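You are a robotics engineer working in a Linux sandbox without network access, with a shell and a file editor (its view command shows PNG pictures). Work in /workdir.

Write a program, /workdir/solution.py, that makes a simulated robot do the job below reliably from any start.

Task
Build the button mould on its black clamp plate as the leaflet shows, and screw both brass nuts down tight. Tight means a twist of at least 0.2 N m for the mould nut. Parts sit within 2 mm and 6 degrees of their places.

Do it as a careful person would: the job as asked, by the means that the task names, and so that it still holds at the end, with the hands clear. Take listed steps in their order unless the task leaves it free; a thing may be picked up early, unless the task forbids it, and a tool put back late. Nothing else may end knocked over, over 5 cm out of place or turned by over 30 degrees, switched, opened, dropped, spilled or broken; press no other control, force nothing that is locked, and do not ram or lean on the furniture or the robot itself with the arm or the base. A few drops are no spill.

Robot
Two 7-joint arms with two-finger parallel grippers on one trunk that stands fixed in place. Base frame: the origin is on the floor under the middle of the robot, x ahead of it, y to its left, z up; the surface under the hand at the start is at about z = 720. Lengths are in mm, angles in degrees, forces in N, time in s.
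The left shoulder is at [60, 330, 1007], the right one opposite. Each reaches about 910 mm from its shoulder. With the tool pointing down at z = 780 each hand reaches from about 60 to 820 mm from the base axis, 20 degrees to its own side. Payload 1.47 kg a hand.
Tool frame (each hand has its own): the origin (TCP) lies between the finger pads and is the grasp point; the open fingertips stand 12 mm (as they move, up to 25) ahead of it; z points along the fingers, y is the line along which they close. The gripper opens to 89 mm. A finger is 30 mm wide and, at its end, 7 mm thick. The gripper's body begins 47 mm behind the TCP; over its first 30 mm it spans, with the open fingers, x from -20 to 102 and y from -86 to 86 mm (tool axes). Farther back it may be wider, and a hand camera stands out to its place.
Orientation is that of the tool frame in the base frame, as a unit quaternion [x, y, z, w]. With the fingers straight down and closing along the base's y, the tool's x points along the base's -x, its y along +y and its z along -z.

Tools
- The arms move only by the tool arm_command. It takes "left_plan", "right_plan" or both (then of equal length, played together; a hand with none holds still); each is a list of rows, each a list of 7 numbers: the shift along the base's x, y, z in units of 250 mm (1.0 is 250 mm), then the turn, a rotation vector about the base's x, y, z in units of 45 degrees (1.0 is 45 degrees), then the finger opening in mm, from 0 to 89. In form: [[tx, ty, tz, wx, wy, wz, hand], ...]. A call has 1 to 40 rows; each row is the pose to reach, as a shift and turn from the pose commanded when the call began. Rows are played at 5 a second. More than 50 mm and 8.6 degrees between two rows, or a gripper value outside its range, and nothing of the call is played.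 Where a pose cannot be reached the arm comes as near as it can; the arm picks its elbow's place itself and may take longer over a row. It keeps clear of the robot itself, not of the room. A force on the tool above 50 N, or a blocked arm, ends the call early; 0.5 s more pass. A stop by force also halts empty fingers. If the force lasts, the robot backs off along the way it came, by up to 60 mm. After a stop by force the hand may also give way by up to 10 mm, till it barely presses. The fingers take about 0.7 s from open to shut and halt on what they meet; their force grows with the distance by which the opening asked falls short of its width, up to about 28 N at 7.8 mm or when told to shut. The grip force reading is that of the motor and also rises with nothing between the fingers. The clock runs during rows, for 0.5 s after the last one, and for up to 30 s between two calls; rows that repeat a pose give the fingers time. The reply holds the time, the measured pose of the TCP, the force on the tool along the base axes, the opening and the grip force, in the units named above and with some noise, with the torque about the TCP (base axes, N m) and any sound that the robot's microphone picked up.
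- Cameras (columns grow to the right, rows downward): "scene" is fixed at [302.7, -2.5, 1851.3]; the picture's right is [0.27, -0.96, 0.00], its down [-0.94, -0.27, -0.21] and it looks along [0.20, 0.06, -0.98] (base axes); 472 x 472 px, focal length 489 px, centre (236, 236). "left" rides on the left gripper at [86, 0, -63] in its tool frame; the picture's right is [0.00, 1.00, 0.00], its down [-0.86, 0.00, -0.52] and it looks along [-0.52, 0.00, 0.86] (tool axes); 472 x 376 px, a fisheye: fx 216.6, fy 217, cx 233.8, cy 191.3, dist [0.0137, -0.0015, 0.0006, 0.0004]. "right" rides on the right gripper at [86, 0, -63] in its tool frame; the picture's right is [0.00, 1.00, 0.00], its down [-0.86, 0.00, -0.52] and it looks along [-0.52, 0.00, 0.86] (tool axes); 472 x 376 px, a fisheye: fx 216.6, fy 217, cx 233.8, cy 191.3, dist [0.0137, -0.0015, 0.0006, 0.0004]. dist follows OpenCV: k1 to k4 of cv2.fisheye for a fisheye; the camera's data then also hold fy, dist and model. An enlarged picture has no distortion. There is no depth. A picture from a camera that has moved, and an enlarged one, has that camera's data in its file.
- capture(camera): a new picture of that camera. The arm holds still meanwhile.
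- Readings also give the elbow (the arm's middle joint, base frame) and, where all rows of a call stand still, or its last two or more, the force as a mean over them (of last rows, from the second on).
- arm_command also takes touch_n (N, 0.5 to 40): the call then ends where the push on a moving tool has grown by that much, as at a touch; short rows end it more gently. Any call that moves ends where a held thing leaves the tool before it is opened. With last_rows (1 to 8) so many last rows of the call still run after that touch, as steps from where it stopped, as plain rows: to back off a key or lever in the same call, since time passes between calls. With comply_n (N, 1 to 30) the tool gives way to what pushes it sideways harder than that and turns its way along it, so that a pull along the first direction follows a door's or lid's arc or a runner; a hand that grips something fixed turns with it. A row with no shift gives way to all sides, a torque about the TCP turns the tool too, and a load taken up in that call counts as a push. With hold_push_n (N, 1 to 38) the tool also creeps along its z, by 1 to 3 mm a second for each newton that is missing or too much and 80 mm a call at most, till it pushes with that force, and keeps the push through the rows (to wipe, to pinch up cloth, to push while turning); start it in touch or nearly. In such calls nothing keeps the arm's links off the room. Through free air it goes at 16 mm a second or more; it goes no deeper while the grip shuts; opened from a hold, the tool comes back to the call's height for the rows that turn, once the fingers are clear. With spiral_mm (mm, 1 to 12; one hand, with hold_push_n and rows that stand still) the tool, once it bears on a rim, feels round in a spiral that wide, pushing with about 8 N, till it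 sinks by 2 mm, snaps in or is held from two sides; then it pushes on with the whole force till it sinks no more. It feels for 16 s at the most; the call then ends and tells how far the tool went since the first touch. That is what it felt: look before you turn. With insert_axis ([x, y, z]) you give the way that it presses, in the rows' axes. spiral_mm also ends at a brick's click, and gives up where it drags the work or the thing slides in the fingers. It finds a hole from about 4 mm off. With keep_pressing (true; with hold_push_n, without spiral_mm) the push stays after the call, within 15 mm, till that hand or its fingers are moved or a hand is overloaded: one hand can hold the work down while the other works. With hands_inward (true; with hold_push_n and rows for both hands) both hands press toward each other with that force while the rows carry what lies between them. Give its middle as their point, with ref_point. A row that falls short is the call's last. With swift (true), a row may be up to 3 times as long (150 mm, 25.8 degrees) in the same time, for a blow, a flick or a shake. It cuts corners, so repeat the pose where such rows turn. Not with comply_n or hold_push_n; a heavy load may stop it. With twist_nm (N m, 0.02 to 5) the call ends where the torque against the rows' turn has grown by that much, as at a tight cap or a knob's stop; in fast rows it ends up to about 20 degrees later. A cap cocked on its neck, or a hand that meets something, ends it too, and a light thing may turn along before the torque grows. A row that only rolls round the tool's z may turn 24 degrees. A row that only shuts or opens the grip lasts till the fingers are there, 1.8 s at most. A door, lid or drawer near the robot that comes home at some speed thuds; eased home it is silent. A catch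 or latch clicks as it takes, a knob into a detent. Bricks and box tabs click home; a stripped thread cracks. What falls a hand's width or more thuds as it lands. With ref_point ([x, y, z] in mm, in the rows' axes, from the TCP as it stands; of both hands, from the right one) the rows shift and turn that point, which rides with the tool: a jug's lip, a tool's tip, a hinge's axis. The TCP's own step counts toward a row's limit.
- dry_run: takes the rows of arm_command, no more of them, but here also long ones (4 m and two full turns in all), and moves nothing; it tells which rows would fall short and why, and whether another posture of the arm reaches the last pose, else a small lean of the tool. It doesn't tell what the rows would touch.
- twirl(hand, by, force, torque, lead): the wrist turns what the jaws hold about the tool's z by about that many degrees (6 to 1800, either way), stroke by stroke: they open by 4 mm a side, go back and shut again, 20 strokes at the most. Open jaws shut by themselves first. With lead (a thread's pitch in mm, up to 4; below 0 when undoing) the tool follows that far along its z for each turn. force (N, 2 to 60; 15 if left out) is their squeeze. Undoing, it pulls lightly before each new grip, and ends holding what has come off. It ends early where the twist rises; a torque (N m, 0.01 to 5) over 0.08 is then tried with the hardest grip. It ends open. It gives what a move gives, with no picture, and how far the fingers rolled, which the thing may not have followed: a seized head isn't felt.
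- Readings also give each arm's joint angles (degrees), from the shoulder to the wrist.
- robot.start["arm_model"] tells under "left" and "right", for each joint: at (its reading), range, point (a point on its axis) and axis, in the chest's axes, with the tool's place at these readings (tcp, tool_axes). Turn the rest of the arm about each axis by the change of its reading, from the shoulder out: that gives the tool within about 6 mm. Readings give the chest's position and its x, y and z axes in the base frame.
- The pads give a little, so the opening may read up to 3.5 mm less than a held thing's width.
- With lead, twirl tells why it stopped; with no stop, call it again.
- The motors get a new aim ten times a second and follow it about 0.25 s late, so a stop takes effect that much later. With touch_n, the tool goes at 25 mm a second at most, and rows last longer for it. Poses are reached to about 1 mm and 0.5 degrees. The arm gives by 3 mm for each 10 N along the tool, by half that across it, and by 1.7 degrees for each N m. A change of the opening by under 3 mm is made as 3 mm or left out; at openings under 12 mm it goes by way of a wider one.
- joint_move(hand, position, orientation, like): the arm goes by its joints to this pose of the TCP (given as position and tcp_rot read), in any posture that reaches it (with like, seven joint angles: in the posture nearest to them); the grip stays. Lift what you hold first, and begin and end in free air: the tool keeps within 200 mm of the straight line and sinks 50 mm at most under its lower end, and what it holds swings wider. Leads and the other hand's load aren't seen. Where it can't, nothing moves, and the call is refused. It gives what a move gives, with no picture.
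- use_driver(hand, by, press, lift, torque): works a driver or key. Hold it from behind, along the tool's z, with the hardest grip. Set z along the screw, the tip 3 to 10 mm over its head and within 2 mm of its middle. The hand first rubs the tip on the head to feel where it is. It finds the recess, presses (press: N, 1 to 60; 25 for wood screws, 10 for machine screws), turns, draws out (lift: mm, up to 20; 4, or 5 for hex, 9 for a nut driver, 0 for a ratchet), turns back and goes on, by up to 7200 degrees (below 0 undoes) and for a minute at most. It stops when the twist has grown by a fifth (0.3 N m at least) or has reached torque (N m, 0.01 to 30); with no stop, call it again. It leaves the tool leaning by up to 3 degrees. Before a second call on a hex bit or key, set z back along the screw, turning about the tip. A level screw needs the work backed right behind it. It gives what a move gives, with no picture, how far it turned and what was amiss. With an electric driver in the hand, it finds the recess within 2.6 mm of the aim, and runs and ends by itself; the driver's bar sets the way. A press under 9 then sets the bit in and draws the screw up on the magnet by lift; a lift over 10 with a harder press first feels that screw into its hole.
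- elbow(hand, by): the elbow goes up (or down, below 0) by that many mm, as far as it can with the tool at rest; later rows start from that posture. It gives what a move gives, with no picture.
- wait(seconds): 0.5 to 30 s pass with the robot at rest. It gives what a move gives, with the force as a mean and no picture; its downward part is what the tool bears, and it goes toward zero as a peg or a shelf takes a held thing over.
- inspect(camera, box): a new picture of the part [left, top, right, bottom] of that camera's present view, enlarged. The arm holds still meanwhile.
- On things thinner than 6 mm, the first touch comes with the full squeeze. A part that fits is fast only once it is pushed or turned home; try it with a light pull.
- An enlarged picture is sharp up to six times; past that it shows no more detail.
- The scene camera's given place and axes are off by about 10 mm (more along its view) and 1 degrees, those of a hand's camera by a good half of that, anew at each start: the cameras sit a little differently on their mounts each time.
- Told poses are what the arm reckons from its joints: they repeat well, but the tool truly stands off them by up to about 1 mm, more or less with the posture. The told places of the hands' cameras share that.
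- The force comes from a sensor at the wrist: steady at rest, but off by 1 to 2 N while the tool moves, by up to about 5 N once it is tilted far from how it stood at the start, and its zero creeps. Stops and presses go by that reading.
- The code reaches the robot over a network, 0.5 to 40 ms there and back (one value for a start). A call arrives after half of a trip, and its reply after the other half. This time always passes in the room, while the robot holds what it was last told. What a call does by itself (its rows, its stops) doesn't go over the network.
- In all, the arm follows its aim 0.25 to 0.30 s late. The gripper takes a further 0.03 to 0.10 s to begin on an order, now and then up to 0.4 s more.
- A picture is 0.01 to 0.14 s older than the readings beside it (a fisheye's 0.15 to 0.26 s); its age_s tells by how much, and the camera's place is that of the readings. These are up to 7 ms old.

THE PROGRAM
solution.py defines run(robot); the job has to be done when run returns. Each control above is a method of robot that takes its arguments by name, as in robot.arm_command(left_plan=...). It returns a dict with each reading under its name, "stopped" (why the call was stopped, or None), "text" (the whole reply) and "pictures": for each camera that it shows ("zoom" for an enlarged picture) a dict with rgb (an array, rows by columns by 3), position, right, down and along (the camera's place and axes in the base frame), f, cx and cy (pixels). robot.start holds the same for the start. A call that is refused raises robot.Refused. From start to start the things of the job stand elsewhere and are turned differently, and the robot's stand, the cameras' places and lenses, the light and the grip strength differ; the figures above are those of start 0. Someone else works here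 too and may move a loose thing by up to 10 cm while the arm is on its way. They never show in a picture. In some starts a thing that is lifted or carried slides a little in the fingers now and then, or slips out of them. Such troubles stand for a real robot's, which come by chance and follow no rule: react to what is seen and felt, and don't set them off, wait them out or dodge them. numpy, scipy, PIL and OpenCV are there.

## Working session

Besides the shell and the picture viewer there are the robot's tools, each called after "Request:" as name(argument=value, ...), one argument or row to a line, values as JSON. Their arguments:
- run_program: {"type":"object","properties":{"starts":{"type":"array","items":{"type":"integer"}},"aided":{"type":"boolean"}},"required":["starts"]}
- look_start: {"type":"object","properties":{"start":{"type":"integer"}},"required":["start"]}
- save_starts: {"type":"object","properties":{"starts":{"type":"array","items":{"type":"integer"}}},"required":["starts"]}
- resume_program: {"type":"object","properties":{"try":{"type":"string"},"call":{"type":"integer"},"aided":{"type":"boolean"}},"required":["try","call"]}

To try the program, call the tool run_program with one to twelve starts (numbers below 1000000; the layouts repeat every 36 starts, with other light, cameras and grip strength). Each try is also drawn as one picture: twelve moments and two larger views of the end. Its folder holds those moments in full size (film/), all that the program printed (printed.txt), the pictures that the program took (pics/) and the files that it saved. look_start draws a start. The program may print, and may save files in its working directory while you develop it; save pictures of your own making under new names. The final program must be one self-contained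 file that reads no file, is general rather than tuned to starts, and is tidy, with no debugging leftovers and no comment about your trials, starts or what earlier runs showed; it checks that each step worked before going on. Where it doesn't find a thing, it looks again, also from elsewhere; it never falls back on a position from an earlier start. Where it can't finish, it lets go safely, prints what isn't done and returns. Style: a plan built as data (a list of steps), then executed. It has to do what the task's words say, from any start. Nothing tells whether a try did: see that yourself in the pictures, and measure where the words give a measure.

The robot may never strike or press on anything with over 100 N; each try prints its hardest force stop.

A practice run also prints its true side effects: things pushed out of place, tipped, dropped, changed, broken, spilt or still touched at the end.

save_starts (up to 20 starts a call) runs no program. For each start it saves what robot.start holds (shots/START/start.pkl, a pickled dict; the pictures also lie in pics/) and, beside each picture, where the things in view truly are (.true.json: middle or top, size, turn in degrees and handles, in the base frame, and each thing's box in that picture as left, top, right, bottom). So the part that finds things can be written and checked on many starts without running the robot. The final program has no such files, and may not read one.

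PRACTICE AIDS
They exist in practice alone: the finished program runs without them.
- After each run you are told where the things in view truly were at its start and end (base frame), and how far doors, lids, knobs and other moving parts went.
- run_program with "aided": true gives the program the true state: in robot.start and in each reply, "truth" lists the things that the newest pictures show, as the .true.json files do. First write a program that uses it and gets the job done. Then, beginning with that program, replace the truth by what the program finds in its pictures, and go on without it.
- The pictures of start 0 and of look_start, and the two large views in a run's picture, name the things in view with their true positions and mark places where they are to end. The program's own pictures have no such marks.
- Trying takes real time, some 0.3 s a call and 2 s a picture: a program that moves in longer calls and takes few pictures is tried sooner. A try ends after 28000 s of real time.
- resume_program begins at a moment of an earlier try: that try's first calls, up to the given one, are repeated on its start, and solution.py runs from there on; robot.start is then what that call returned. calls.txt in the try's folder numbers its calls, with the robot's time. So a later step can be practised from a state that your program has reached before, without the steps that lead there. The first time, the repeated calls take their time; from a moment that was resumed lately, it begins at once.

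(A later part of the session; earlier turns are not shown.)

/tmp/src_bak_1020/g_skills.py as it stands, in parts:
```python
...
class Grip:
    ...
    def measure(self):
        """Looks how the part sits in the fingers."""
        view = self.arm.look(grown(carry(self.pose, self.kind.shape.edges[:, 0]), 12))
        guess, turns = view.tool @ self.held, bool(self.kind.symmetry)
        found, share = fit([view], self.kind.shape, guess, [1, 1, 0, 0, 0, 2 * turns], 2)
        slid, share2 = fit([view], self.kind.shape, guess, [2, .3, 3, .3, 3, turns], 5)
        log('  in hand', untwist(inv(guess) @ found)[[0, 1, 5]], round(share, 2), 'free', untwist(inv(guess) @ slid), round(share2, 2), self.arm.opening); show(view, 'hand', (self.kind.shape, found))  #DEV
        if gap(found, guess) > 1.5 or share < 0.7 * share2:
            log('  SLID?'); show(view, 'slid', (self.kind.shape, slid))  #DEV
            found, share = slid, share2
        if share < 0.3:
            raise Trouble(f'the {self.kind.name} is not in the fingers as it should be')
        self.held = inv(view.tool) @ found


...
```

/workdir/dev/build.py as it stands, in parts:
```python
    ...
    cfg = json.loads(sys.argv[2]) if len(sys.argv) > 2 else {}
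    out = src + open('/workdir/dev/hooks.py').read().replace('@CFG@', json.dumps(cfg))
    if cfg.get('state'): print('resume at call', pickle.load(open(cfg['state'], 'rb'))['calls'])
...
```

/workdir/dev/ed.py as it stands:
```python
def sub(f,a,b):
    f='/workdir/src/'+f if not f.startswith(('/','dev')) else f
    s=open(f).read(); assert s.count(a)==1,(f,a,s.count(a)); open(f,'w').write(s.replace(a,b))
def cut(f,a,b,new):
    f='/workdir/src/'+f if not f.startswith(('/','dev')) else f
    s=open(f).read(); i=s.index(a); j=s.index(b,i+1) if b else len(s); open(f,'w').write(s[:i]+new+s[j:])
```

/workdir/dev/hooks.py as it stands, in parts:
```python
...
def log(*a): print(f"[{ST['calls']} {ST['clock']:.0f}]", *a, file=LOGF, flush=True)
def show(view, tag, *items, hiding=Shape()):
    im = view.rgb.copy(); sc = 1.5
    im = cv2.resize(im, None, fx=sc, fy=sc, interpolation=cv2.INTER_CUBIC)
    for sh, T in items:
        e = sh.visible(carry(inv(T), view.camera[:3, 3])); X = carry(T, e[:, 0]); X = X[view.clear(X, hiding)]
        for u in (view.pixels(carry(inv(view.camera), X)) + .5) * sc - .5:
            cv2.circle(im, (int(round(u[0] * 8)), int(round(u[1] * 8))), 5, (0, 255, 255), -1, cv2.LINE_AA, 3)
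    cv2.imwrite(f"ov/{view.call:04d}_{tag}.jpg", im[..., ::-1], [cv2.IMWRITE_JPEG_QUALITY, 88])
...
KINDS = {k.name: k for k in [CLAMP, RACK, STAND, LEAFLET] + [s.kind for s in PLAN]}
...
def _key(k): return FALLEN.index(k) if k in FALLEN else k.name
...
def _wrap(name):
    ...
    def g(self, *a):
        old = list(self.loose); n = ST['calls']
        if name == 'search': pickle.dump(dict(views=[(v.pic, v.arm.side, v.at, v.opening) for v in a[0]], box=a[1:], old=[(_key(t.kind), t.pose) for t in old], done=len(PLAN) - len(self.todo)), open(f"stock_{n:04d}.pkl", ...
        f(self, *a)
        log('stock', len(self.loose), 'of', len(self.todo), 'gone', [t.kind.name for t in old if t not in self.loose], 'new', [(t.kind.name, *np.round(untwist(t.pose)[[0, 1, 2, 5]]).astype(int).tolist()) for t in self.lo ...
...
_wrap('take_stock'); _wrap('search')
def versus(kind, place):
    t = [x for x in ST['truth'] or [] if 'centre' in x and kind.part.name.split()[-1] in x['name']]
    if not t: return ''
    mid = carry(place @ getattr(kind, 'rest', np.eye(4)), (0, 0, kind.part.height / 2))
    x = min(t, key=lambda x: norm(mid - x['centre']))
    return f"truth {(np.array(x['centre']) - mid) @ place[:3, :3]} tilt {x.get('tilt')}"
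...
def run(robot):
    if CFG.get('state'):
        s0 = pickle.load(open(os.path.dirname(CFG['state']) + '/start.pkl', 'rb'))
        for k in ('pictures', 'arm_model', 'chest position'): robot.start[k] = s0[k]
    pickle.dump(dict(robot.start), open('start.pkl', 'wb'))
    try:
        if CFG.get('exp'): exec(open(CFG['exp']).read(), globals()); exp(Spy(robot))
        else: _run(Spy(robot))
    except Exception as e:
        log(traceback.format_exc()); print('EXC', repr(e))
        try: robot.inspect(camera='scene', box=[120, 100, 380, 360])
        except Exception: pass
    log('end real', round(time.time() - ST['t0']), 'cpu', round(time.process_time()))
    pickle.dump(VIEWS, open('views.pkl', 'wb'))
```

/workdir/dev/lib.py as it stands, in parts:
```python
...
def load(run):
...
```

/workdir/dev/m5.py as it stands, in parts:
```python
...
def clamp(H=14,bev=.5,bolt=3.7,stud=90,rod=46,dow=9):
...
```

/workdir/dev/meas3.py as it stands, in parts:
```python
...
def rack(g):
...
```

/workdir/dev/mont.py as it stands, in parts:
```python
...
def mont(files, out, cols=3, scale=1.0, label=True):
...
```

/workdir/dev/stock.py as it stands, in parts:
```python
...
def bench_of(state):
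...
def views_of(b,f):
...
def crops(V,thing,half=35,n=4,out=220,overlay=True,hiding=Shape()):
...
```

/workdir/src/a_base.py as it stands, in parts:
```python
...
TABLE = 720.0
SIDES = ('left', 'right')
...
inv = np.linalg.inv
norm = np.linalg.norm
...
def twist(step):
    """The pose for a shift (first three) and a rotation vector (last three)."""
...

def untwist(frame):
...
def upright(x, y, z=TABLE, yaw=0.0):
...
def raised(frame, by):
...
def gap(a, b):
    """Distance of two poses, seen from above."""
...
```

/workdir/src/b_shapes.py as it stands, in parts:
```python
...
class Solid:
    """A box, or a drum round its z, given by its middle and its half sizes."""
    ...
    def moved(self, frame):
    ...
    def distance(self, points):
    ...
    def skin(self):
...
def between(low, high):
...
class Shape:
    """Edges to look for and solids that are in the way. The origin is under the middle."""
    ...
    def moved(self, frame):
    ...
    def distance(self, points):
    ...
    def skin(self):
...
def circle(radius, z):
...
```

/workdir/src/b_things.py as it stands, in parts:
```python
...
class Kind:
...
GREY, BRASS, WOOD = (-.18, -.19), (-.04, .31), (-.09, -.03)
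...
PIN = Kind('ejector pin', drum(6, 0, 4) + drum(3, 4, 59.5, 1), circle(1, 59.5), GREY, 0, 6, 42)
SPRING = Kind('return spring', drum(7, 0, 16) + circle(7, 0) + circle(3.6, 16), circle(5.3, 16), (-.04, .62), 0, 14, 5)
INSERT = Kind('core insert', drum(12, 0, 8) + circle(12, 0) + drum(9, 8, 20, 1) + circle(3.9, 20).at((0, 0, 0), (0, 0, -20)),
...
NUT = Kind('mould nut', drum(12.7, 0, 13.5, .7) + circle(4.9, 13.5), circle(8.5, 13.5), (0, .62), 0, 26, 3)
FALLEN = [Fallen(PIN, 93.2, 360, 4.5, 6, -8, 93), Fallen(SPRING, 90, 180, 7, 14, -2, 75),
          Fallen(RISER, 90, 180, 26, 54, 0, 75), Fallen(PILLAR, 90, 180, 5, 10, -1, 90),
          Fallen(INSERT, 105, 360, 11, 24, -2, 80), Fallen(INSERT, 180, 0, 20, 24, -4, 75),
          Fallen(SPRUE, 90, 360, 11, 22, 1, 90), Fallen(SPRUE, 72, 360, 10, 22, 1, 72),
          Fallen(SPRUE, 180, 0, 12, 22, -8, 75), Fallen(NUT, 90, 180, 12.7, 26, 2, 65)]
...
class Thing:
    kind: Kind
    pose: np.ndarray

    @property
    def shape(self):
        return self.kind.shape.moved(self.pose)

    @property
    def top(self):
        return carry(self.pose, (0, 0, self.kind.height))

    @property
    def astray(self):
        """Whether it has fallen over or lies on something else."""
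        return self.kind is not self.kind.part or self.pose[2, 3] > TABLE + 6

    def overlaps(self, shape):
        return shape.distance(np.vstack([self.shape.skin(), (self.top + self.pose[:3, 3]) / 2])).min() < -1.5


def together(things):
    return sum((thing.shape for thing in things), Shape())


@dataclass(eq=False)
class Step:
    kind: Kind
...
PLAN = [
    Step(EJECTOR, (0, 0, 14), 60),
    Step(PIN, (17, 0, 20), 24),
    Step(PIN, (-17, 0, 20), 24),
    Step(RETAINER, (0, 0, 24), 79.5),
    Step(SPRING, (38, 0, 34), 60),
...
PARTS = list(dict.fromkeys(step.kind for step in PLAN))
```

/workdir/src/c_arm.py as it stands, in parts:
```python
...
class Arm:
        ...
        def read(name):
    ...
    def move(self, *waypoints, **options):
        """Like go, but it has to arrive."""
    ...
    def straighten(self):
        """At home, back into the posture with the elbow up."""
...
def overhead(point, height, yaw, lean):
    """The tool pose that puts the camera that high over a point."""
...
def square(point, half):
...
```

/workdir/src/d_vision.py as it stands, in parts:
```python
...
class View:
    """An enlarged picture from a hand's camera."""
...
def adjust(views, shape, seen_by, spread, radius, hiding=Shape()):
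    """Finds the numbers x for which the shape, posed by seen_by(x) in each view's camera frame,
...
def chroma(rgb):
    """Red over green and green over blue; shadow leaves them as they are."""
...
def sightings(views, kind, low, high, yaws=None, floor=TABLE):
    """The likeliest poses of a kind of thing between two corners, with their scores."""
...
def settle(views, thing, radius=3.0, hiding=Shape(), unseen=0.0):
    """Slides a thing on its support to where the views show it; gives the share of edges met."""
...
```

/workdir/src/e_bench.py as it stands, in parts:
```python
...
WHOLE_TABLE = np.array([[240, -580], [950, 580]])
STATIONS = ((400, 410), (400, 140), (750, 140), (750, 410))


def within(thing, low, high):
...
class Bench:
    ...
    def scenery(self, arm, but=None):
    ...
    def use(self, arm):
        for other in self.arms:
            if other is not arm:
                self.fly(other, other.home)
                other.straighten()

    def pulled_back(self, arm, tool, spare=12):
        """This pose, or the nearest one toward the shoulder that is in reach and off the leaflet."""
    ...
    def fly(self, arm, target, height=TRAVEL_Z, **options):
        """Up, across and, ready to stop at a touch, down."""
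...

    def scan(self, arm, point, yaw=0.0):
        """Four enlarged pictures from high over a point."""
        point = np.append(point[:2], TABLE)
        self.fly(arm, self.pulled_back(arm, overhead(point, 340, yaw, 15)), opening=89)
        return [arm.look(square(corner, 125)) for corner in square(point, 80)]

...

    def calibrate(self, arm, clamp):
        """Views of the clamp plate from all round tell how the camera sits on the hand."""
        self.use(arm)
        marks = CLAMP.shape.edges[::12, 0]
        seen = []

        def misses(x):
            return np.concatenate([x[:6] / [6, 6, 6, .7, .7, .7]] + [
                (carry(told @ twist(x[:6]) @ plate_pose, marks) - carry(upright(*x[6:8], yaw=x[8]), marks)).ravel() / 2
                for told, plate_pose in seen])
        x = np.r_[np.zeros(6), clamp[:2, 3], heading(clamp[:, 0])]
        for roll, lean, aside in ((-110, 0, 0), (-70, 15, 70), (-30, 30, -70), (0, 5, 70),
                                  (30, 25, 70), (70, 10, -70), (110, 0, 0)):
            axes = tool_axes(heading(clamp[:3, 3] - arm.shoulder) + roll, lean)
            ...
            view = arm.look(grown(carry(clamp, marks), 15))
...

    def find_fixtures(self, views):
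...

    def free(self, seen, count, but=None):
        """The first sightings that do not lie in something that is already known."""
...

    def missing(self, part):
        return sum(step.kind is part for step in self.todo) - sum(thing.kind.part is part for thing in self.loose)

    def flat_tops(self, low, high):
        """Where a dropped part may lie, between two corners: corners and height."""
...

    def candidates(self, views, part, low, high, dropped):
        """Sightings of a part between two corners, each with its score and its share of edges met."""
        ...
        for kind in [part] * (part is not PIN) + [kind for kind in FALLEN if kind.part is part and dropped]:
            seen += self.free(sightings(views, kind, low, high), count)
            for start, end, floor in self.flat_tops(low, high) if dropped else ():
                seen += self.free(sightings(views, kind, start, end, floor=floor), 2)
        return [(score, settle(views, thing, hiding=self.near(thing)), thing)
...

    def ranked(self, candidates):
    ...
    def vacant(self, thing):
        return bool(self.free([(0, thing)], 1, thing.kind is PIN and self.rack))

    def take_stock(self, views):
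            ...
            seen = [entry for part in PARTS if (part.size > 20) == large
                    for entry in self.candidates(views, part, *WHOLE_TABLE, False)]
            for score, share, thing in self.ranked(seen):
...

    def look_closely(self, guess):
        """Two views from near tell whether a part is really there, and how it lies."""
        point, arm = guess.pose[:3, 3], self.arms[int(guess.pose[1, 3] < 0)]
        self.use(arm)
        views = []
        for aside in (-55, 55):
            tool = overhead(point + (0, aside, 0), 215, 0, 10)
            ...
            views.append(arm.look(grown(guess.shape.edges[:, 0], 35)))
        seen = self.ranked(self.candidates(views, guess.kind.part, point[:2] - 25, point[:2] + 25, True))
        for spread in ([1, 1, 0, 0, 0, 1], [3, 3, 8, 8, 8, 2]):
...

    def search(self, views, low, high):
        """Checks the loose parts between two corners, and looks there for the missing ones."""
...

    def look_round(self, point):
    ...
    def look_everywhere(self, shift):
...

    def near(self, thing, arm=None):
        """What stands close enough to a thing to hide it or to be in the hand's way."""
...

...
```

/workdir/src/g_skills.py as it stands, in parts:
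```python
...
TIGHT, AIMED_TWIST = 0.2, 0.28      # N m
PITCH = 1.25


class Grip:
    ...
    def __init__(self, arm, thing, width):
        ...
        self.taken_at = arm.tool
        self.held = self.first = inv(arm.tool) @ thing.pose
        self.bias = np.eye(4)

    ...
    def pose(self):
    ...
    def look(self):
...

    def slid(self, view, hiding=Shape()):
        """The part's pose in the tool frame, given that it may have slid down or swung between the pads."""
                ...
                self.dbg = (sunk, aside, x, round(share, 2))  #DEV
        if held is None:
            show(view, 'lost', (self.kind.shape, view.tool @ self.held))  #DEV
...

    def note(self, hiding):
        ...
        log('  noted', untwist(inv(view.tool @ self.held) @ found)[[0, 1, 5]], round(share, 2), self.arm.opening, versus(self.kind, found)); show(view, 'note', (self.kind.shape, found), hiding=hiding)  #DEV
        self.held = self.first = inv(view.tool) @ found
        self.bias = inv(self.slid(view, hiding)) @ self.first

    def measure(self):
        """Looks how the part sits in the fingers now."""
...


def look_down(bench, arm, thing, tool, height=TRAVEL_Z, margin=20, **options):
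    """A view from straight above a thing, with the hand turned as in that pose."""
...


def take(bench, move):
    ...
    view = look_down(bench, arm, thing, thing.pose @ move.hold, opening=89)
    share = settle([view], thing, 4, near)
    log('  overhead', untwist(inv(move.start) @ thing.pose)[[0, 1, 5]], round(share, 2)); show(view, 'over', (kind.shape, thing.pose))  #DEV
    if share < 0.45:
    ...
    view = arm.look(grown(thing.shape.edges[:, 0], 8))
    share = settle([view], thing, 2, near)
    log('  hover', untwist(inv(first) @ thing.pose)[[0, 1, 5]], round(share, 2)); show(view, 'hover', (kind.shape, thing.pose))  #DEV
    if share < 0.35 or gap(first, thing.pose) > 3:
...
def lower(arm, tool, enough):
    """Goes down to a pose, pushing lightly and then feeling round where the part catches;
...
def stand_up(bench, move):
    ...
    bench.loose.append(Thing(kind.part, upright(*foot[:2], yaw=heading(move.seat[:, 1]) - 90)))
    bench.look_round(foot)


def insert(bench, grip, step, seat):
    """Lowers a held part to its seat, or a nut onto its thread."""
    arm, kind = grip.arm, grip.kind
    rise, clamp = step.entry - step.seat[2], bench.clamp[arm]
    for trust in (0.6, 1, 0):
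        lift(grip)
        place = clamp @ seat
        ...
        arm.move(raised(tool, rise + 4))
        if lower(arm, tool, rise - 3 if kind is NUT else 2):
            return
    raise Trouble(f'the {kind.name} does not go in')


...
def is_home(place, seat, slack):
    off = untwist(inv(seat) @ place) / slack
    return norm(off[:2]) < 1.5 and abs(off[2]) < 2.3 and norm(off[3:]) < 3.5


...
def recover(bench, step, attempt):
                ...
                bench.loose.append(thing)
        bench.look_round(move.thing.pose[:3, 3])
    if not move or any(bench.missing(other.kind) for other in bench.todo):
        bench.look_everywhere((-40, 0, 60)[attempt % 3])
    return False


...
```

```bash
cd /workdir && python dev/mont.py /tmp/m.png 3 0.7 runs/021_start2/ov/0119_over.jpg runs/021_start2/ov/0122_hover.jpg runs/021_start2/ov/0125_note.jpg runs/021_start2/ov/0131_hand.jpg runs/021_start2/ov/0141_check.jpg runs/021_start2/ov/0145_check.jpg; awk '/STEP ejector pin \(17/{p=1} p' runs/021_start2/log.txt | head -12 | cut -c1-200; sed -n 1,6p runs/021_start2/log.txt | cut -c1-200
```

```text
[95 155] STEP ejector pin (17, 0, 20) left 2.6 [735.13  83.36 724.   -14.89] lean 10 hold [-4.28  0.   68.86] yaw at seat 0
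[97 159]   overhead [ 0.5  -1.06 -0.  ] 1.0
[100 164]   hover [-0.66  0.14 -0.  ] 0.99
[102 168]   shut 6.0 [ 0.01  0.1   0.06 -0.08  0.07  0.1 ] [-0.2  0.1  0.3] [-0.01 -0.04  0.  ]
[103 168]   noted [ 0.25 -0.15 -0.  ] 1.0 6.0 truth [-0.08 -0.34 -0.05] tilt 0
[106 172]   mould [-0.04 -0.08  0.04] 0.93 at point [ 0.07 -0.04]
[109 179]   in hand [ 0.09  0.01 -0.03  0.   -0.09 -0.02] (0, 0.3) 0.99 6.0 truth [-0.1  -0.27  0.27] tilt 0
[111 182]     down [ 0.63 -0.5   0.07] [-1.   0.9  4.7] [0.02 0.1  0.01]
[116 188]   check 0 [ 0.19 -0.43  0.17  0.13  0.16 -0.  ] 0.99
[116 188] checkpoint 2 real 166 cpu 45
[116 188] STEP ejector pin (-17, 0, 20) right 4.1 [735.36  35.37 724.    30.11] lean 20 hold [-8.42  0.   70.27] yaw at seat 0
[119 195]   overhead [2.07 1.28 0.  ] 0.8
[58 57] calibrated right [ 1.84 -2.5  -3.06  0.03  0.71 -0.5 ] [610.26  -0.01 720.     0.     0.    90.07]
[73 84] calibrated left [ 2.51 -1.61  3.35 -0.16  0.22  0.36] [610.21   0.18 720.     0.     0.    90.02]
[73 84] stock 18 of 18 gone [] new []
[73 84] checkpoint 0 real 102 cpu 43
[73 84] STEP ejector plate (0, 0, 14) left 6.1 [341.34  48.3  720.    -2.35] lean 10 hold [-9.92  0.   27.35] yaw at seat -90
[75 118]   overhead [0.14 0.01 0.08] 0.91Traceback (most recent call last):
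  File "/workdir/dev/mont.py", line 14, in <module>
    mont(sys.argv[4:], sys.argv[1], int(sys.argv[2]), float(sys.argv[3]))
    ~~~~^^^^^^^^^^^^^^^^^^^^^^^^^^^^^^^^^^^^^^^^^^^^^^^^^^^^^^^^^^^^^^^^^
  File "/workdir/dev/mont.py", line 4, in mont
    ims=[Image.open(f).convert('RGB') if isinstance(f,str) else Image.fromarray(f) for f in files]
         ~~~~~~~~~~^^^
    fp = builtins.open(filename, "rb")
FileNotFoundError: [Errno 2] No such file or directory: 'runs/021_start2/ov/0141_check.jpg'
```

View /tmp/m.png

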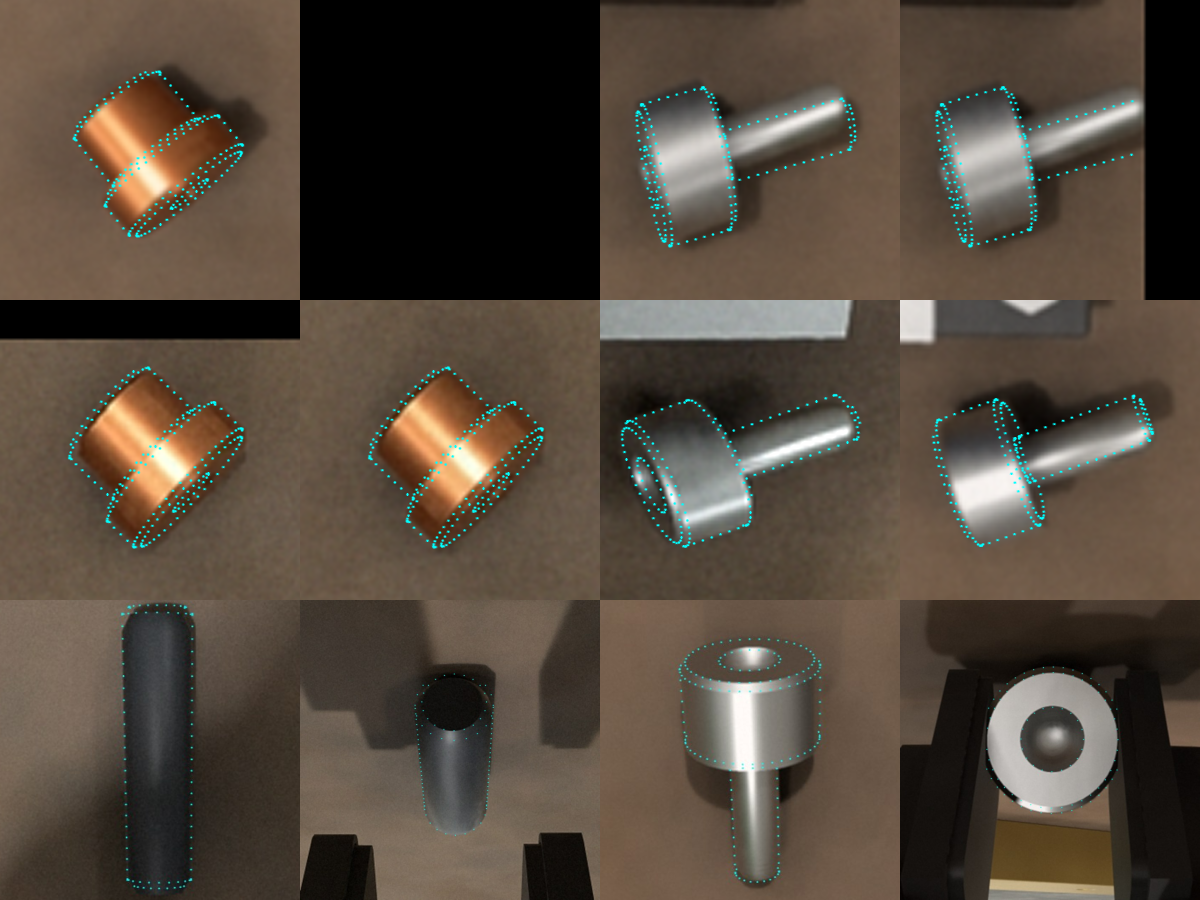

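```bash
cd /workdir && ls runs/021_start2/ov | sed -n 9,22p | tr '\n' ' '; python dev/mont.py /tmp/m.png 3 0.6 runs/021_start2/ov/0119_over.jpg runs/021_start2/ov/0122_hover.jpg runs/021_start2/ov/0125_note.jpg runs/021_start2/ov/0131_hand.jpg $(ls runs/021_start2/ov/014*check.jpg)
```

```text
0103_note.jpg 0106_mould.jpg 0109_hand.jpg 0114_check.jpg 0119_over.jpg 0122_hover.jpg 0125_note.jpg 0128_mould.jpg 0131_hand.jpg 0140_check.jpg 0144_check.jpg 0154_close10.jpg 0154_close11.jpg 0154_close30.jpg 
```

View /tmp/m.png

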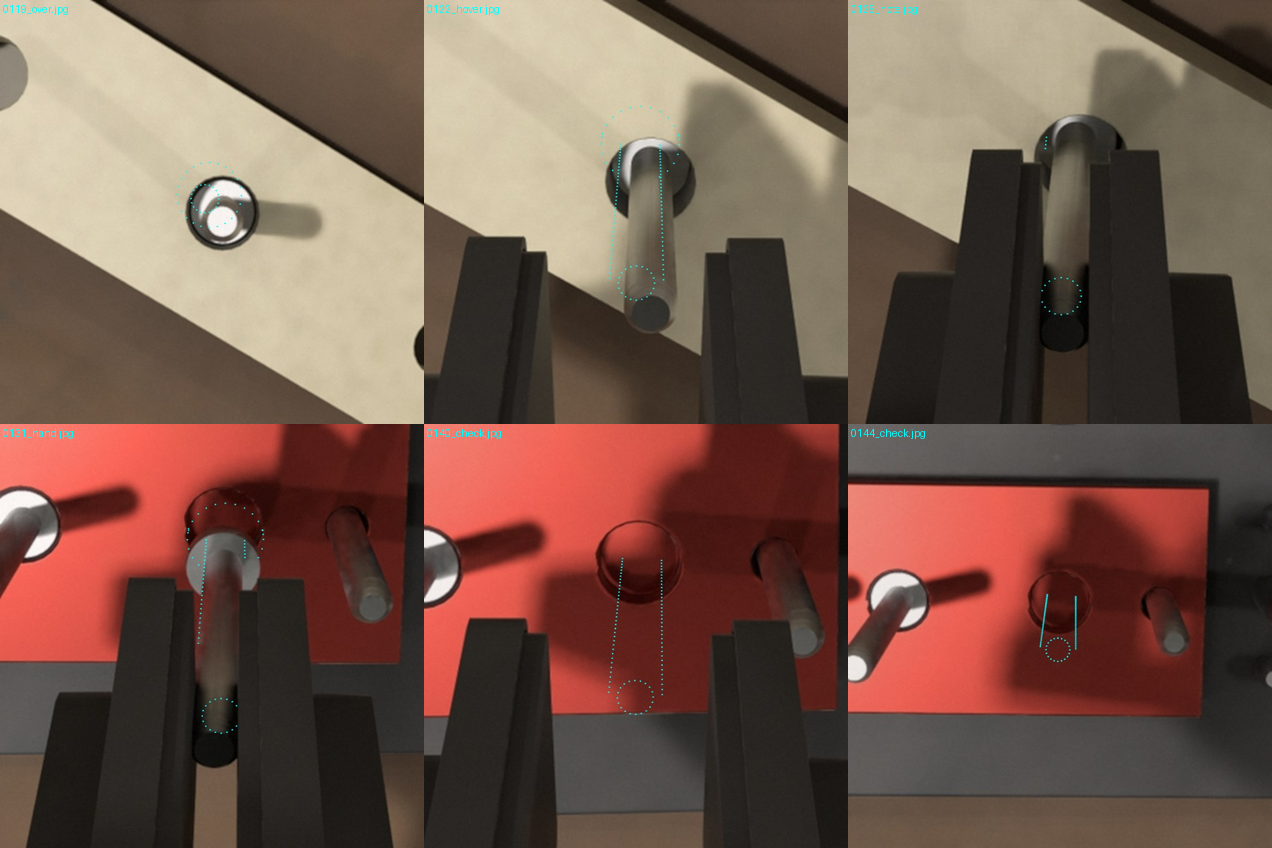

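```bash
cd /workdir && ls runs/021_start2 runs/021_start2/film | tr '\n' ' '; ls runs/021_start2/pics | sed -n '1,8p' | tr '\n' ' '; ls runs/021_start2/pics | wc -l; du -sh runs; df -h /workdir | tail -1; cat > /tmp/t.py <<'EOF'
exec(open('/workdir/dev/stock.py').read())
b=bench_of('/workdir/runs/021_start2/state_02.pkl')
V,d=views_of(b,'/workdir/runs/021_start2/stock_0151.pkl')
t=Thing(PIN,upright(677,-16,705))
mont(crops(V,t,half=70,n=4,out=400,overlay=False),'/tmp/m.png',4)
EOF
python /tmp/t.py
```

```text
runs/021_start2: calls.txt film film.png log.txt ov pics printed.txt raw.txt solution.py start.pkl state_00.pkl state_01.pkl state_02.pkl stock_0151.pkl stock_0211.pkl stock_0272.pkl stock_0332.pkl stock_0394.pkl stock_0454.pkl stock_0516.pkl stock_0577.pkl stock_0636.pkl views.pkl  runs/021_start2/film: 00_0s.png 01_23s.png 02_51s.png 03_84s.png 04_148s.png 05_192s.png 06_253s.png 07_316s.png 08_423s.png 09_606s.png 10_774s.png 11_918s.png 000_left.json 000_left.png 000_right.json 000_right.png 000_scene.json 000_scene.png 007_zoom.json 007_zoom.png 808
1.6G	runs
/dev/vda        252G  3.0G   79G   4% /
```

View /tmp/m.png

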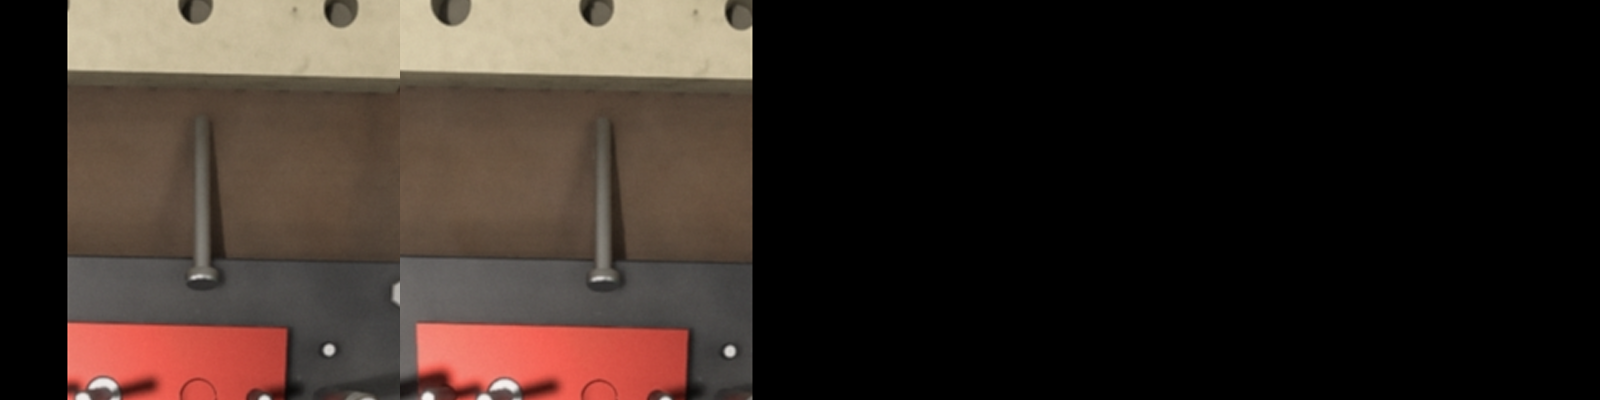

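```bash
cd /workdir && cat > /tmp/e1.py <<'EOF'
import sys; sys.path.insert(0,'/workdir/dev')
from ed import *
sub('b_things.py','''    def overlaps(self, shape):
        return shape.distance(np.vstack([self.shape.skin(), (self.top + self.pose[:3, 3]) / 2])).min() < -1.5
''','''    @property
    def middle(self):
        solids = self.shape.solids
        return np.average([solid.frame[:3, 3] for solid in solids], 0, [solid.half.prod() for solid in solids])

    def overlaps(self, shape):
        return shape.distance(np.vstack([self.shape.skin(), self.middle])).min() < -1.5

    def drop_onto(self, shape):
        """Tips the thing till it rests on the table and on the low parts of a shape."""
        points, middle = self.shape.skin(), self.middle
        floor = np.full(len(points), TABLE)
        for solid in shape.solids:
            top = solid.frame[2, 3] + solid.half[2]
            if top < self.pose[2, 3] + 25:
                over = solid.distance(points * (1, 1, 0) + (0, 0, solid.frame[2, 3])) < -1
                floor[over] = np.maximum(floor[over], top)
        slopes = np.mgrid[-20:21, -20:21].reshape(2, -1).T / 40
        rises = (floor - points[:, 2] - slopes @ (points - middle)[:, :2].T).max(1)
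        best = (rises + 2 * norm(slopes, axis=1)).argmin()
        tip = np.degrees(slopes[best, ::-1] * (1, -1))
        self.pose = raised(twist([*middle, *tip, 0]), rises[best]) @ pose(-middle) @ self.pose
''')
cut('e_bench.py','    def free(self','    def missing(','''    def known(self, but=None):
        known = self.scenery(self.arms[0], but)
        if self.leaflet:
            known += Shape(solids=(between((-225, 0, -10), (225, 400, 300)),)).moved(self.leaflet.pose)
        return known

    def free(self, seen, count, dropped=False):
        """The first sightings that do not lie in something known; dropped things may lean on it."""
        known, kept = self.known(), []
        for score, thing in seen:
            if dropped and known.distance([thing.middle])[0] > 0:
                thing.drop_onto(known)
            if not thing.overlaps(known):
                kept.append((score, thing))
            if len(kept) == count:
                break
        return kept

''')
sub('e_bench.py','''            seen += self.free(sightings(views, kind, low, high), count)
            for start, end, floor in self.flat_tops(low, high) if dropped else ():
                seen += self.free(sightings(views, kind, start, end, floor=floor), 2)''','''            seen += self.free(sightings(views, kind, low, high), count * (1 + 2 * dropped), dropped)
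            for start, end, floor in self.flat_tops(low, high) if dropped else ():
                seen += self.free(sightings(views, kind, start, end, floor=floor), 3, dropped)''')
sub('e_bench.py','return bool(self.free([(0, thing)], 1, thing.kind is PIN and self.rack))','return not thing.overlaps(self.known(thing.kind is PIN and self.rack))')
EOF
python /tmp/e1.py; cat > /tmp/t.py <<'EOF'
exec(open('/workdir/dev/stock.py').read())
b=bench_of('/workdir/runs/021_start2/state_02.pkl')
b.loose=[t for t in b.loose if t.kind is not PIN]
for f in ('0151','0211'):
    V,d=views_of(b,f'/workdir/runs/021_start2/stock_{f}.pkl')
    t0=time.time(); seen=b.ranked(b.candidates(V,PIN,*d['box'],True)); print(len(seen),time.time()-t0)
    for a,s,t in seen[:8]: print(t.kind.name,round(a,2),round(s,2),untwist(t.pose))
    print([(round(a,2),untwist(t.pose)) for a,t in sightings(V,FALLEN[0],np.array([660,-35]),np.array([695,0]))[:3]])
    near=[(a,s,t) for a,s,t in seen if gap(t.pose,upright(677,-16))<12]; print([(a,s,untwist(t.pose)) for a,s,t in near])
    if f=='0151' and near: mont(crops(V,near[0][2],half=45,n=2,out=400),'/tmp/m.png',4)
EOF
python /tmp/t.py
```

```text
18 5.959031343460083
fallen ejector pin 0.29 0.65 [676.15 -16.34 727.59   0.14  14.32   1.14]
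ejector pin 0.6 0.22 [734.37 -61.67 724.     0.     0.    90.11]
fallen ejector pin 0.28 0.37 [567.52  68.46 734.     0.     0.    90.53]
fallen ejector pin 0.26 0.34 [653.76  68.05 734.     0.     0.    89.75]
ejector pin 0.6 0.14 [733.88 -12.05 724.     0.     0.    90.11]
fallen ejector pin 0.22 0.3 [ 662.37  -17.1   730.5   -26.6    -1.68 -175.71]
ejector pin 0.6 0.12 [737.35  35.41 724.     0.     0.    90.11]
fallen ejector pin 0.25 0.26 [654.24 -68.19 734.     0.     0.   -89.43]
[(0.29, array([678., -17., 720.,   0.,   0.,   0.])), (0.22, array([667. , -17. , 720. ,   0. ,   0. , 178.9])), (0.04, array([660.  ,  -1.  , 720.  ,   0.  ,   0.  ,  72.89]))]
[(0.28595784306526184, 0.6485805949834726, array([676.15, -16.34, 727.59,   0.14,  14.32,   1.14]))]
19 17.97770595550537
ejector pin 0.6 0.48 [733.49  84.47 724.     0.     0.    90.11]
fallen ejector pin 0.29 0.49 [655.88 -70.54 733.93   0.     0.   -89.89]
fallen ejector pin 0.34 0.44 [631.58 164.4  736.48   4.54  -6.66 178.7 ]
fallen ejector pin 0.29 0.43 [653.64 190.28 737.93  -0.    -0.   -91.7 ]
fallen ejector pin 0.28 0.43 [606.59 191.32 737.93  -0.    -0.   -92.57]
fallen ejector pin 0.25 0.42 [629.51 -97.36 733.93   0.     0.     0.56]
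fallen ejector pin 0.27 0.39 [656.26 -49.12 734.     0.     0.    91.13]
ejector pin 0.6 0.18 [736.43 -61.19 724.     0.     0.    90.11]
[(0.17, array([684.  , -18.  , 720.  ,   0.  ,   0.  ,   6.63])), (0.16, array([677.  , -21.  , 720.  ,   0.  ,   0.  ,   9.94])), (0.15, array([676.  , -15.  , 720.  ,   0.  ,   0.  , 175.59]))]
[]
```

```bash
cd /workdir && cat > /tmp/e1.py <<'EOF'
import sys; sys.path.insert(0,'/workdir/dev')
from ed import *
open('/workdir/src/d_vision.py','a').write('''

def pin_down(view, thing, radius, hiding):
    """Settles a thing from several starts, so that no neighbouring edge is taken for its own."""
    tries = [Thing(thing.kind, pose(shift) @ thing.pose) for shift in (np.zeros(3), *square(np.zeros(3), 0.7 * radius))]
    shares = [settle([view], other, radius, hiding) for other in tries]
    best = np.argmax(shares + np.array([0.02, 0, 0, 0, 0]))
    thing.pose = tries[best].pose
    return shares[best]
''')
sub('g_skills.py','share = settle([view], thing, 4, near)','share = pin_down(view, thing, 3, near)')
sub('g_skills.py','share = settle([view], thing, 2, near)','share = pin_down(view, thing, 2, near)')
cut('e_bench.py','    def scan(','    def calibrate(','''    def scan(self, point):
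        """Four enlarged pictures from high over a point."""
        arm, point = self.use(self.arms[int(point[1] < 0)]), np.append(point[:2], TABLE)
        self.fly(arm, self.pulled_back(arm, overhead(point, 340, 0, 15)), opening=89)
        return [arm.look(square(corner, 125)) for corner in square(point, 80)]

    def survey(self, shift=0):
        views = [view for point in stations(shift) for view in self.scan(point)]
        for arm in self.arms:
            arm.table_chroma = np.median([chroma(view.rgb[::8, ::8]) for view in views if view.arm is arm], (0, 1, 2))
        return views

''')
sub('e_bench.py','''                other.straighten()
''','''                other.straighten()
        return arm
''')
sub('e_bench.py','''STATIONS = ((400, 410), (400, 140), (750, 140), (750, 410))
''','''

def stations(shift):
    """The points over which the cameras look at the table."""
    return [np.array([x - shift, side * (y - shift)]) for side in (1, -1)
            for x, y in ((400, 410), (400, 140), (750, 140), (750, 410))]
''')
sub('e_bench.py','''        point, arm = guess.pose[:3, 3], self.arms[int(guess.pose[1, 3] < 0)]
        self.use(arm)
        views = []
''','''        point, arm, views = guess.pose[:3, 3], self.use(self.arms[int(guess.pose[1, 3] < 0)]), []
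''')
cut('e_bench.py','    def search(','    def near(','''    def search(self, points):
        """Checks the loose parts round these points, and looks there for the missing ones."""
        scans = [(self.scan(point), point[:2] - 180, point[:2] + 180) for point in points]
        dump(self, scans)  #DEV
        if settle([view for views, _, _ in scans for view in views], self.rack, unseen=1) < 0.3:
            self.loose = [thing for thing in self.loose if thing.kind is not PIN]
            self.find_fixtures(self.survey())
        for views, low, high in scans:
            self.loose = [thing for thing in self.loose if not within(thing, low, high)
                          or settle(views, thing, hiding=self.near(thing), unseen=1) > 0.45]
        for part in sorted(filter(self.missing, PARTS), key=lambda part: -part.size):
            tried, seen = [], self.ranked([entry for scan in scans for entry in self.candidates(part, *scan, True)])
            log('  rated', [(t.kind.name, round(a, 2), round(b, 2), *np.round(untwist(t.pose)[[0, 1, 2, 5]]).astype(int).tolist()) for a, b, t in seen[:4]])  #DEV
            for _, share, thing in seen:
                if (self.missing(part) and len(tried) < 4 and share > 0.25 and self.vacant(thing)
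                        and all(gap(thing.pose, other) > 18 for other in tried)):
                    tried.append(thing.pose)
                    self.look_closely(thing)

''')
sub('e_bench.py','def candidates(self, views, part, low, high, dropped)','def candidates(self, part, views, low, high, dropped)')
sub('e_bench.py','self.candidates(views, part, *WHOLE_TABLE, False)','self.candidates(part, views, *WHOLE_TABLE, False)')
sub('e_bench.py','self.candidates(views, guess.kind.part, point[:2]','self.candidates(guess.kind.part, views, point[:2]')
sub('g_skills.py','bench.look_round(foot)','bench.search([foot])')
sub('g_skills.py','bench.look_round(move.thing.pose[:3, 3])','bench.search([move.thing.pose[:3, 3]])')
sub('g_skills.py','bench.look_everywhere((-40, 0, 60)[attempt % 3])','bench.search(stations((-40, 0, 60)[attempt % 3]))')
sub('g_skills.py','norm(off[:2]) < 1.5 and','norm(off[:2]) < 1.9 and')
sub('dev/hooks.py',"""        if name == 'search': pickle.dump(dict(views=[(v.pic, v.arm.side, v.at, v.opening) for v in a[0]], box=a[1:], old=[(_key(t.kind), t.pose) for t in old], done=len(PLAN) - len(self.todo)), open(f"stock_{n:04d}.pkl", 'wb'))\n""","")
sub('dev/hooks.py',"def versus(","""def dump(b, scans):
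    pickle.dump(dict(scans=[([v.call for v in views], low, high) for views, low, high in scans], old=[(_key(t.kind), t.pose) for t in b.loose], done=len(PLAN) - len(b.todo)), open(f"stock_{ST['calls']:04d}.pkl", 'wb'))
def versus(""")
sub('dev/hooks.py',"def show(view, tag, *items, hiding=Shape()):\n","CASES = []\ndef show(view, tag, *items, hiding=Shape()):\n    CASES.append((view.call, tag, next((k for k in KINDS if KINDS[k].shape is items[0][0]), None), items[0][1], [(s.frame, s.half, s.drum) for s in hiding.solids]))\n")
sub('dev/hooks.py',"    pickle.dump(VIEWS, open('views.pkl', 'wb'))","    pickle.dump(VIEWS, open('views.pkl', 'wb')); pickle.dump(CASES, open('cases.pkl', 'wb'))")
sub('g_skills.py',"show(view, 'over', (kind.shape, thing.pose))","show(view, 'over', (kind.shape, thing.pose), hiding=near)")
sub('g_skills.py',"show(view, 'hover', (kind.shape, thing.pose))","show(view, 'hover', (kind.shape, thing.pose), hiding=near)")
open('/workdir/dev/stock.py','a').write('''
def dump(*a): pass
class Run:
    def __init__(s,name):
        s.dir=glob.glob(f'/workdir/runs/{name}')[0]; s.meta=pickle.load(open(s.dir+'/views.pkl','rb'))
        s.files=sorted(glob.glob(s.dir+'/pics/*_zoom.png'),key=lambda f:int(f.split('/')[-1].split('_')[0]))
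        s.index={m['call']:i for i,m in enumerate(s.meta)}
        s.b=bench_of(sorted(glob.glob(s.dir+'/state_*.pkl'))[0])
    def view(s,call,b=None):
        i=s.index[call]; m=s.meta[i]; a=(b or s.b).arms[SIDES.index(m['side'])]; a.tool,a.opening=m['tool'],m['opening']
        return View(dict(m,rgb=cv2.imread(s.files[i])[...,::-1].copy()),a)
    def cases(s,*tags):
        return [(c,t,KINDS.get(k),p,Shape(solids=tuple(Solid(*x) for x in h))) for c,t,k,p,h in pickle.load(open(s.dir+'/cases.pkl','rb')) if t in tags]
''')
EOF
python /tmp/e1.py; cat > /tmp/t.py <<'EOF'
exec(open('/workdir/dev/stock.py').read())
rng=np.random.default_rng(0)
for name,calls in (('021_start2',[(97,735,82),(119,735,34),(100,735,82),(122,735,34)]),('021_start3',[(100,735,-18),(123,735,-66)])):
    R=Run(name); print(len(R.meta),len(R.files)); b=R.b
    import re
    for call,x,y in calls:
        if call not in R.index: print('no',call,[c for c in R.index if abs(c-call)<6]); continue
        v=R.view(call); out=[]
        for k in range(20):
            t=Thing(PIN,upright(x+rng.normal()*1.5,y+rng.normal()*1.5,724)); b.loose=[o for o in b.loose if o.kind is not PIN]
            near=b.near(t); t2=Thing(PIN,t.pose)
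            s=pin_down(v,t,3,near); s2=settle([v],t2,4,near)
            out.append((gap(t.pose,upright(x,y)),s,gap(t2.pose,upright(x,y)),s2))
        print(call); print(np.array(out).T)
EOF
python /tmp/t.py
```

```text
401 401
97
[[0.39 0.4  0.38 0.38 3.55 0.37 4.67 0.4  0.37 0.4  0.41 0.38 0.4  0.4  0.38 0.37 0.39 0.39 0.37 0.38]
 [1.   1.   1.   1.   1.   1.   0.78 1.   1.   1.   1.   1.   1.   1.   1.   1.   1.   1.   1.   1.  ]
 [0.39 0.4  0.39 2.89 3.14 0.38 4.7  3.03 0.38 0.4  1.95 0.38 0.4  3.08 0.38 1.73 0.39 0.39 0.38 0.4 ]
 [1.   1.   1.   0.6  0.75 1.   0.77 0.8  1.   1.   0.65 1.   1.   0.8  1.   0.55 1.   1.   1.   1.  ]]
119
[[1.22 2.36 1.19 1.23 1.17 1.2  1.23 1.2  1.23 4.25 2.34 1.13 1.2  1.23 5.4  1.23 1.23 1.17 1.21 1.23]
 [0.89 0.87 0.89 0.89 0.89 0.89 0.89 0.89 0.89 0.9  0.9  0.89 0.89 0.89 0.88 0.89 0.89 0.89 0.89 0.88]
 [5.69 3.94 1.2  4.01 3.81 5.1  3.75 1.23 1.23 2.38 2.37 5.59 1.2  3.81 5.42 4.   4.71 1.45 1.23 3.76]
 [0.52 0.75 0.89 0.65 0.75 0.8  0.75 0.88 0.89 0.87 0.88 0.85 0.89 0.75 0.79 0.83 0.89 0.6  0.89 0.8 ]]
100
[[0.58 0.58 0.6  0.58 0.6  0.59 0.58 0.58 0.58 0.59 0.58 0.58 0.59 0.59 0.59 0.59 0.58 0.57 0.57 0.58]
 [0.96 0.96 0.96 0.96 0.96 0.96 0.96 0.96 0.96 0.96 0.96 0.96 0.96 0.96 0.96 0.96 0.96 0.96 0.98 0.96]
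 [0.58 0.58 0.59 0.58 0.59 0.59 0.58 0.59 0.58 0.59 0.59 0.58 0.57 0.59 4.04 0.59 0.58 0.58 0.57 0.58]
 [0.96 0.96 0.96 0.96 0.96 0.96 0.96 0.96 0.96 0.96 0.96 0.96 0.96 0.96 0.74 0.96 0.96 0.96 0.96 0.96]]
122
[[0.27 0.29 0.28 0.3  0.29 0.29 0.28 0.28 0.28 0.29 0.28 0.28 0.28 0.32 0.28 0.28 0.29 0.29 0.28 0.28]
 [1.   1.   1.   1.   1.   1.   1.   1.   1.   1.   1.   1.   1.   1.   1.   1.   1.   1.   1.   1.  ]
 [0.28 0.28 0.28 0.29 0.29 0.29 0.28 0.28 3.47 0.29 0.28 0.28 0.28 0.29 0.28 0.28 0.29 0.29 0.28 4.35]
 [1.   1.   1.   1.   1.   1.   1.   1.   0.83 1.   1.   1.   1.   1.   1.   1.   1.   1.   1.   0.73]]
183 183
100
[[0.89 0.87 2.73 2.23 2.83 1.6  1.48 0.95 2.7  2.92 1.59 0.97 1.02 2.2  0.89 3.51 1.63 2.5  2.12 1.13]
 [0.   0.   0.   0.   0.   0.   0.   0.   0.   0.   0.   0.   0.   0.   0.   0.   0.   0.   0.   0.  ]
 [0.89 0.87 2.73 2.23 2.83 1.6  1.48 0.95 2.7  2.92 1.59 0.97 1.02 2.2  0.89 3.51 1.63 2.5  2.12 1.13]
 [0.   0.   0.   0.   0.   0.   0.   0.   0.   0.   0.   0.   0.   0.   0.   0.   0.   0.   0.   0.  ]]
123
[[1.36 2.64 1.4  1.95 2.18 3.47 1.47 0.9  0.84 4.78 3.03 1.41 2.17 1.52 1.67 2.45 2.99 2.59 3.02 4.96]
 [0.   0.   0.   0.   0.   0.   0.   0.   0.   0.   0.   0.   0.   0.   0.   0.   0.   0.   0.   0.  ]
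 [1.36 2.64 1.4  1.95 2.18 3.47 1.47 0.9  0.84 4.78 3.03 1.41 2.17 1.52 1.67 2.45 2.99 2.59 3.02 4.96]
 [0.   0.   0.   0.   0.   0.   0.   0.   0.   0.   0.   0.   0.   0.   0.   0.   0.   0.   0.   0.  ]]
```

```bash
cd /workdir && cat > /tmp/e1.py <<'EOF'
import sys; sys.path.insert(0,'/workdir/dev')
from ed import *
sub('b_things.py',"SPRING = Kind(","RACKED_PIN = Kind('ejector pin', PIN.shape + circle(5.8, 12.8), PIN.face, GREY)\nSPRING = Kind(")
sub('g_skills.py','''    share = pin_down(view, thing, 3, near)
''','''    seen = Thing(RACKED_PIN if kind is PIN and thing.overlaps(bench.rack.shape) else kind, thing.pose)
    share = pin_down(view, seen, 3, near)
    thing.pose = seen.pose
''')
sub('g_skills.py','self.held = self.first = inv(arm.tool) @ thing.pose\n        self.bias = np.eye(4)','self.held, self.bias = inv(arm.tool) @ thing.pose, np.eye(4)')
cut('g_skills.py','    def slid(','        if held is None','''    def slid(self, view, hiding):
        """The part's pose in the tool frame, given that it may have slid or swung between the pads."""
        best, held = 0.3, None
        for sunk, swing, ahead in SLIPS:
            def place(x):
                return pose(x[:3] - (0, 0, sunk)) @ view.tool @ twist([ahead, 0, 0, 0, x[3] + swing, x[4]]) @ self.held
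            x, share = adjust([view], self.kind.shape, lambda x: [inv(view.camera) @ place(x)],
                              [0.3 + abs(ahead) / 2] * 2 + [4, 2, 0.5], 3, hiding)
            share -= abs(sunk) / 200 + abs(swing) / 100 + abs(ahead) / 30
            if share > best:
                best, held = share, inv(view.tool) @ place(x)
                self.dbg = (sunk, swing, ahead, round(share, 2))  #DEV
''')
sub('g_skills.py','PITCH = 1.25\n','''PITCH = 1.25
SLIPS = ((0, 0, 0), (4, 0, 0), (8, 0, 0), (12, 0, 0), (-4, 0, 0), (0, 7, 0), (0, -7, 0), (0, 0, 3), (0, 0, -3))
''')
sub('g_skills.py','''        self.held = self.first = inv(view.tool) @ found
        self.bias = inv(self.slid(view, hiding)) @ self.first''','''        self.held = inv(view.tool) @ found
        self.bias = inv(self.slid(view, hiding)) @ self.held''')
cut('g_skills.py','    def measure(self):','def look_down','''    def measure(self, hiding=Shape()):
        """Looks how the part sits in the fingers now."""
        view = self.look()
        was = self.held  #DEV
        self.held = self.slid(view, hiding) @ self.bias
        d = untwist(inv(was) @ self.held); log('  in hand' if norm(d[:3]) < 1 else '  SLID', d, self.dbg, self.arm.opening, versus(self.kind, view.tool @ self.held)); show(view, 'hand', (self.kind.shape, view.tool @ self.held), hiding=hiding)  #DEV


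''')
sub('g_skills.py','''        if lower(arm, tool, rise - 3 if kind is NUT else 2):
            return
''','''        if lower(arm, tool, enough):
            grip.measure(bench.mould.moved(clamp))
            off = untwist(inv(place) @ grip.pose)
            log('    lowered', off)  #DEV
            if norm(off[:2]) < 3.5 and off[2] < enough + 0.7 and norm(off[3:5]) < 4:
                return
''')
sub('g_skills.py','''    rise, clamp = step.entry - step.seat[2], bench.clamp[arm]
''','''    rise, clamp = step.entry - step.seat[2], bench.clamp[arm]
    enough = rise - 3 if kind is NUT else 2
''')
EOF
python /tmp/e1.py; sed -i 's/t=Thing(PIN,upright(x+/t=Thing(RACKED_PIN,upright(x+/; s/(97,735,82),(119,735,34),(100,735,82),(122,735,34)/(97,735,82),(119,735,34)/; s/(100,735,-18),(123,735,-66)/(99,735,-18),(122,735,-66),(99,735,-66),(122,735,-18)/' /tmp/t.py; grep -A1 "STEP ejector pin" runs/021_start3/log.txt | cut -c1-120; python /tmp/t.py
```

```text
[97 160] STEP ejector pin (17, 0, 20) right 2.7 [733.53 -65.04 724.    15.12] lean 10 hold [-4.28  0.   68.86] yaw at se
[100 167]   overhead [ 0.34 -1.24 -0.  ] 1.0
--
[121 199] STEP ejector pin (-17, 0, 20) right 4.1 [734.33 -17.63 724.    30.12] lean 20 hold [-8.42  0.   70.27] yaw at 
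[123 202]   overhead [-0.4  -0.02 -0.  ] 1.0
401 401
97
[[0.39 0.4  0.39 0.41 0.4  0.38 0.39 0.39 0.38 0.4  0.4  0.38 0.4  0.4  0.38 0.38 0.4  0.4  0.38 0.4 ]
 [1.   1.   1.   1.   1.   1.   1.   1.   1.   1.   1.   1.   1.   1.   1.   1.   1.   1.   1.   1.  ]
 [0.39 0.4  0.39 2.89 3.14 0.38 4.7  3.03 0.38 0.4  1.95 0.38 0.4  3.08 0.38 1.73 0.39 0.39 0.38 0.4 ]
 [1.   1.   1.   0.6  0.75 1.   0.77 0.8  1.   1.   0.65 1.   1.   0.8  1.   0.55 1.   1.   1.   1.  ]]
119
[[1.1  0.81 1.09 1.21 1.08 1.11 1.2  1.09 1.21 1.21 1.03 1.22 1.08 1.11 2.38 1.2  1.2  1.08 1.21 0.27]
 [0.88 0.77 0.88 0.89 0.88 0.88 0.89 0.88 0.88 0.88 0.88 0.88 0.88 0.87 0.79 0.89 0.9  0.87 0.87 0.99]
 [5.69 3.94 1.2  4.01 3.81 5.1  3.75 1.23 1.23 2.38 2.37 5.59 1.2  3.81 5.42 4.   4.71 1.45 1.23 3.76]
 [0.52 0.75 0.89 0.65 0.75 0.8  0.75 0.88 0.89 0.87 0.88 0.85 0.89 0.75 0.79 0.83 0.89 0.6  0.89 0.8 ]]
183 183
no 99 [95, 97, 100, 103]
no 122 [119, 121, 123, 126]
no 99 [95, 97, 100, 103]
no 122 [119, 121, 123, 126]
```

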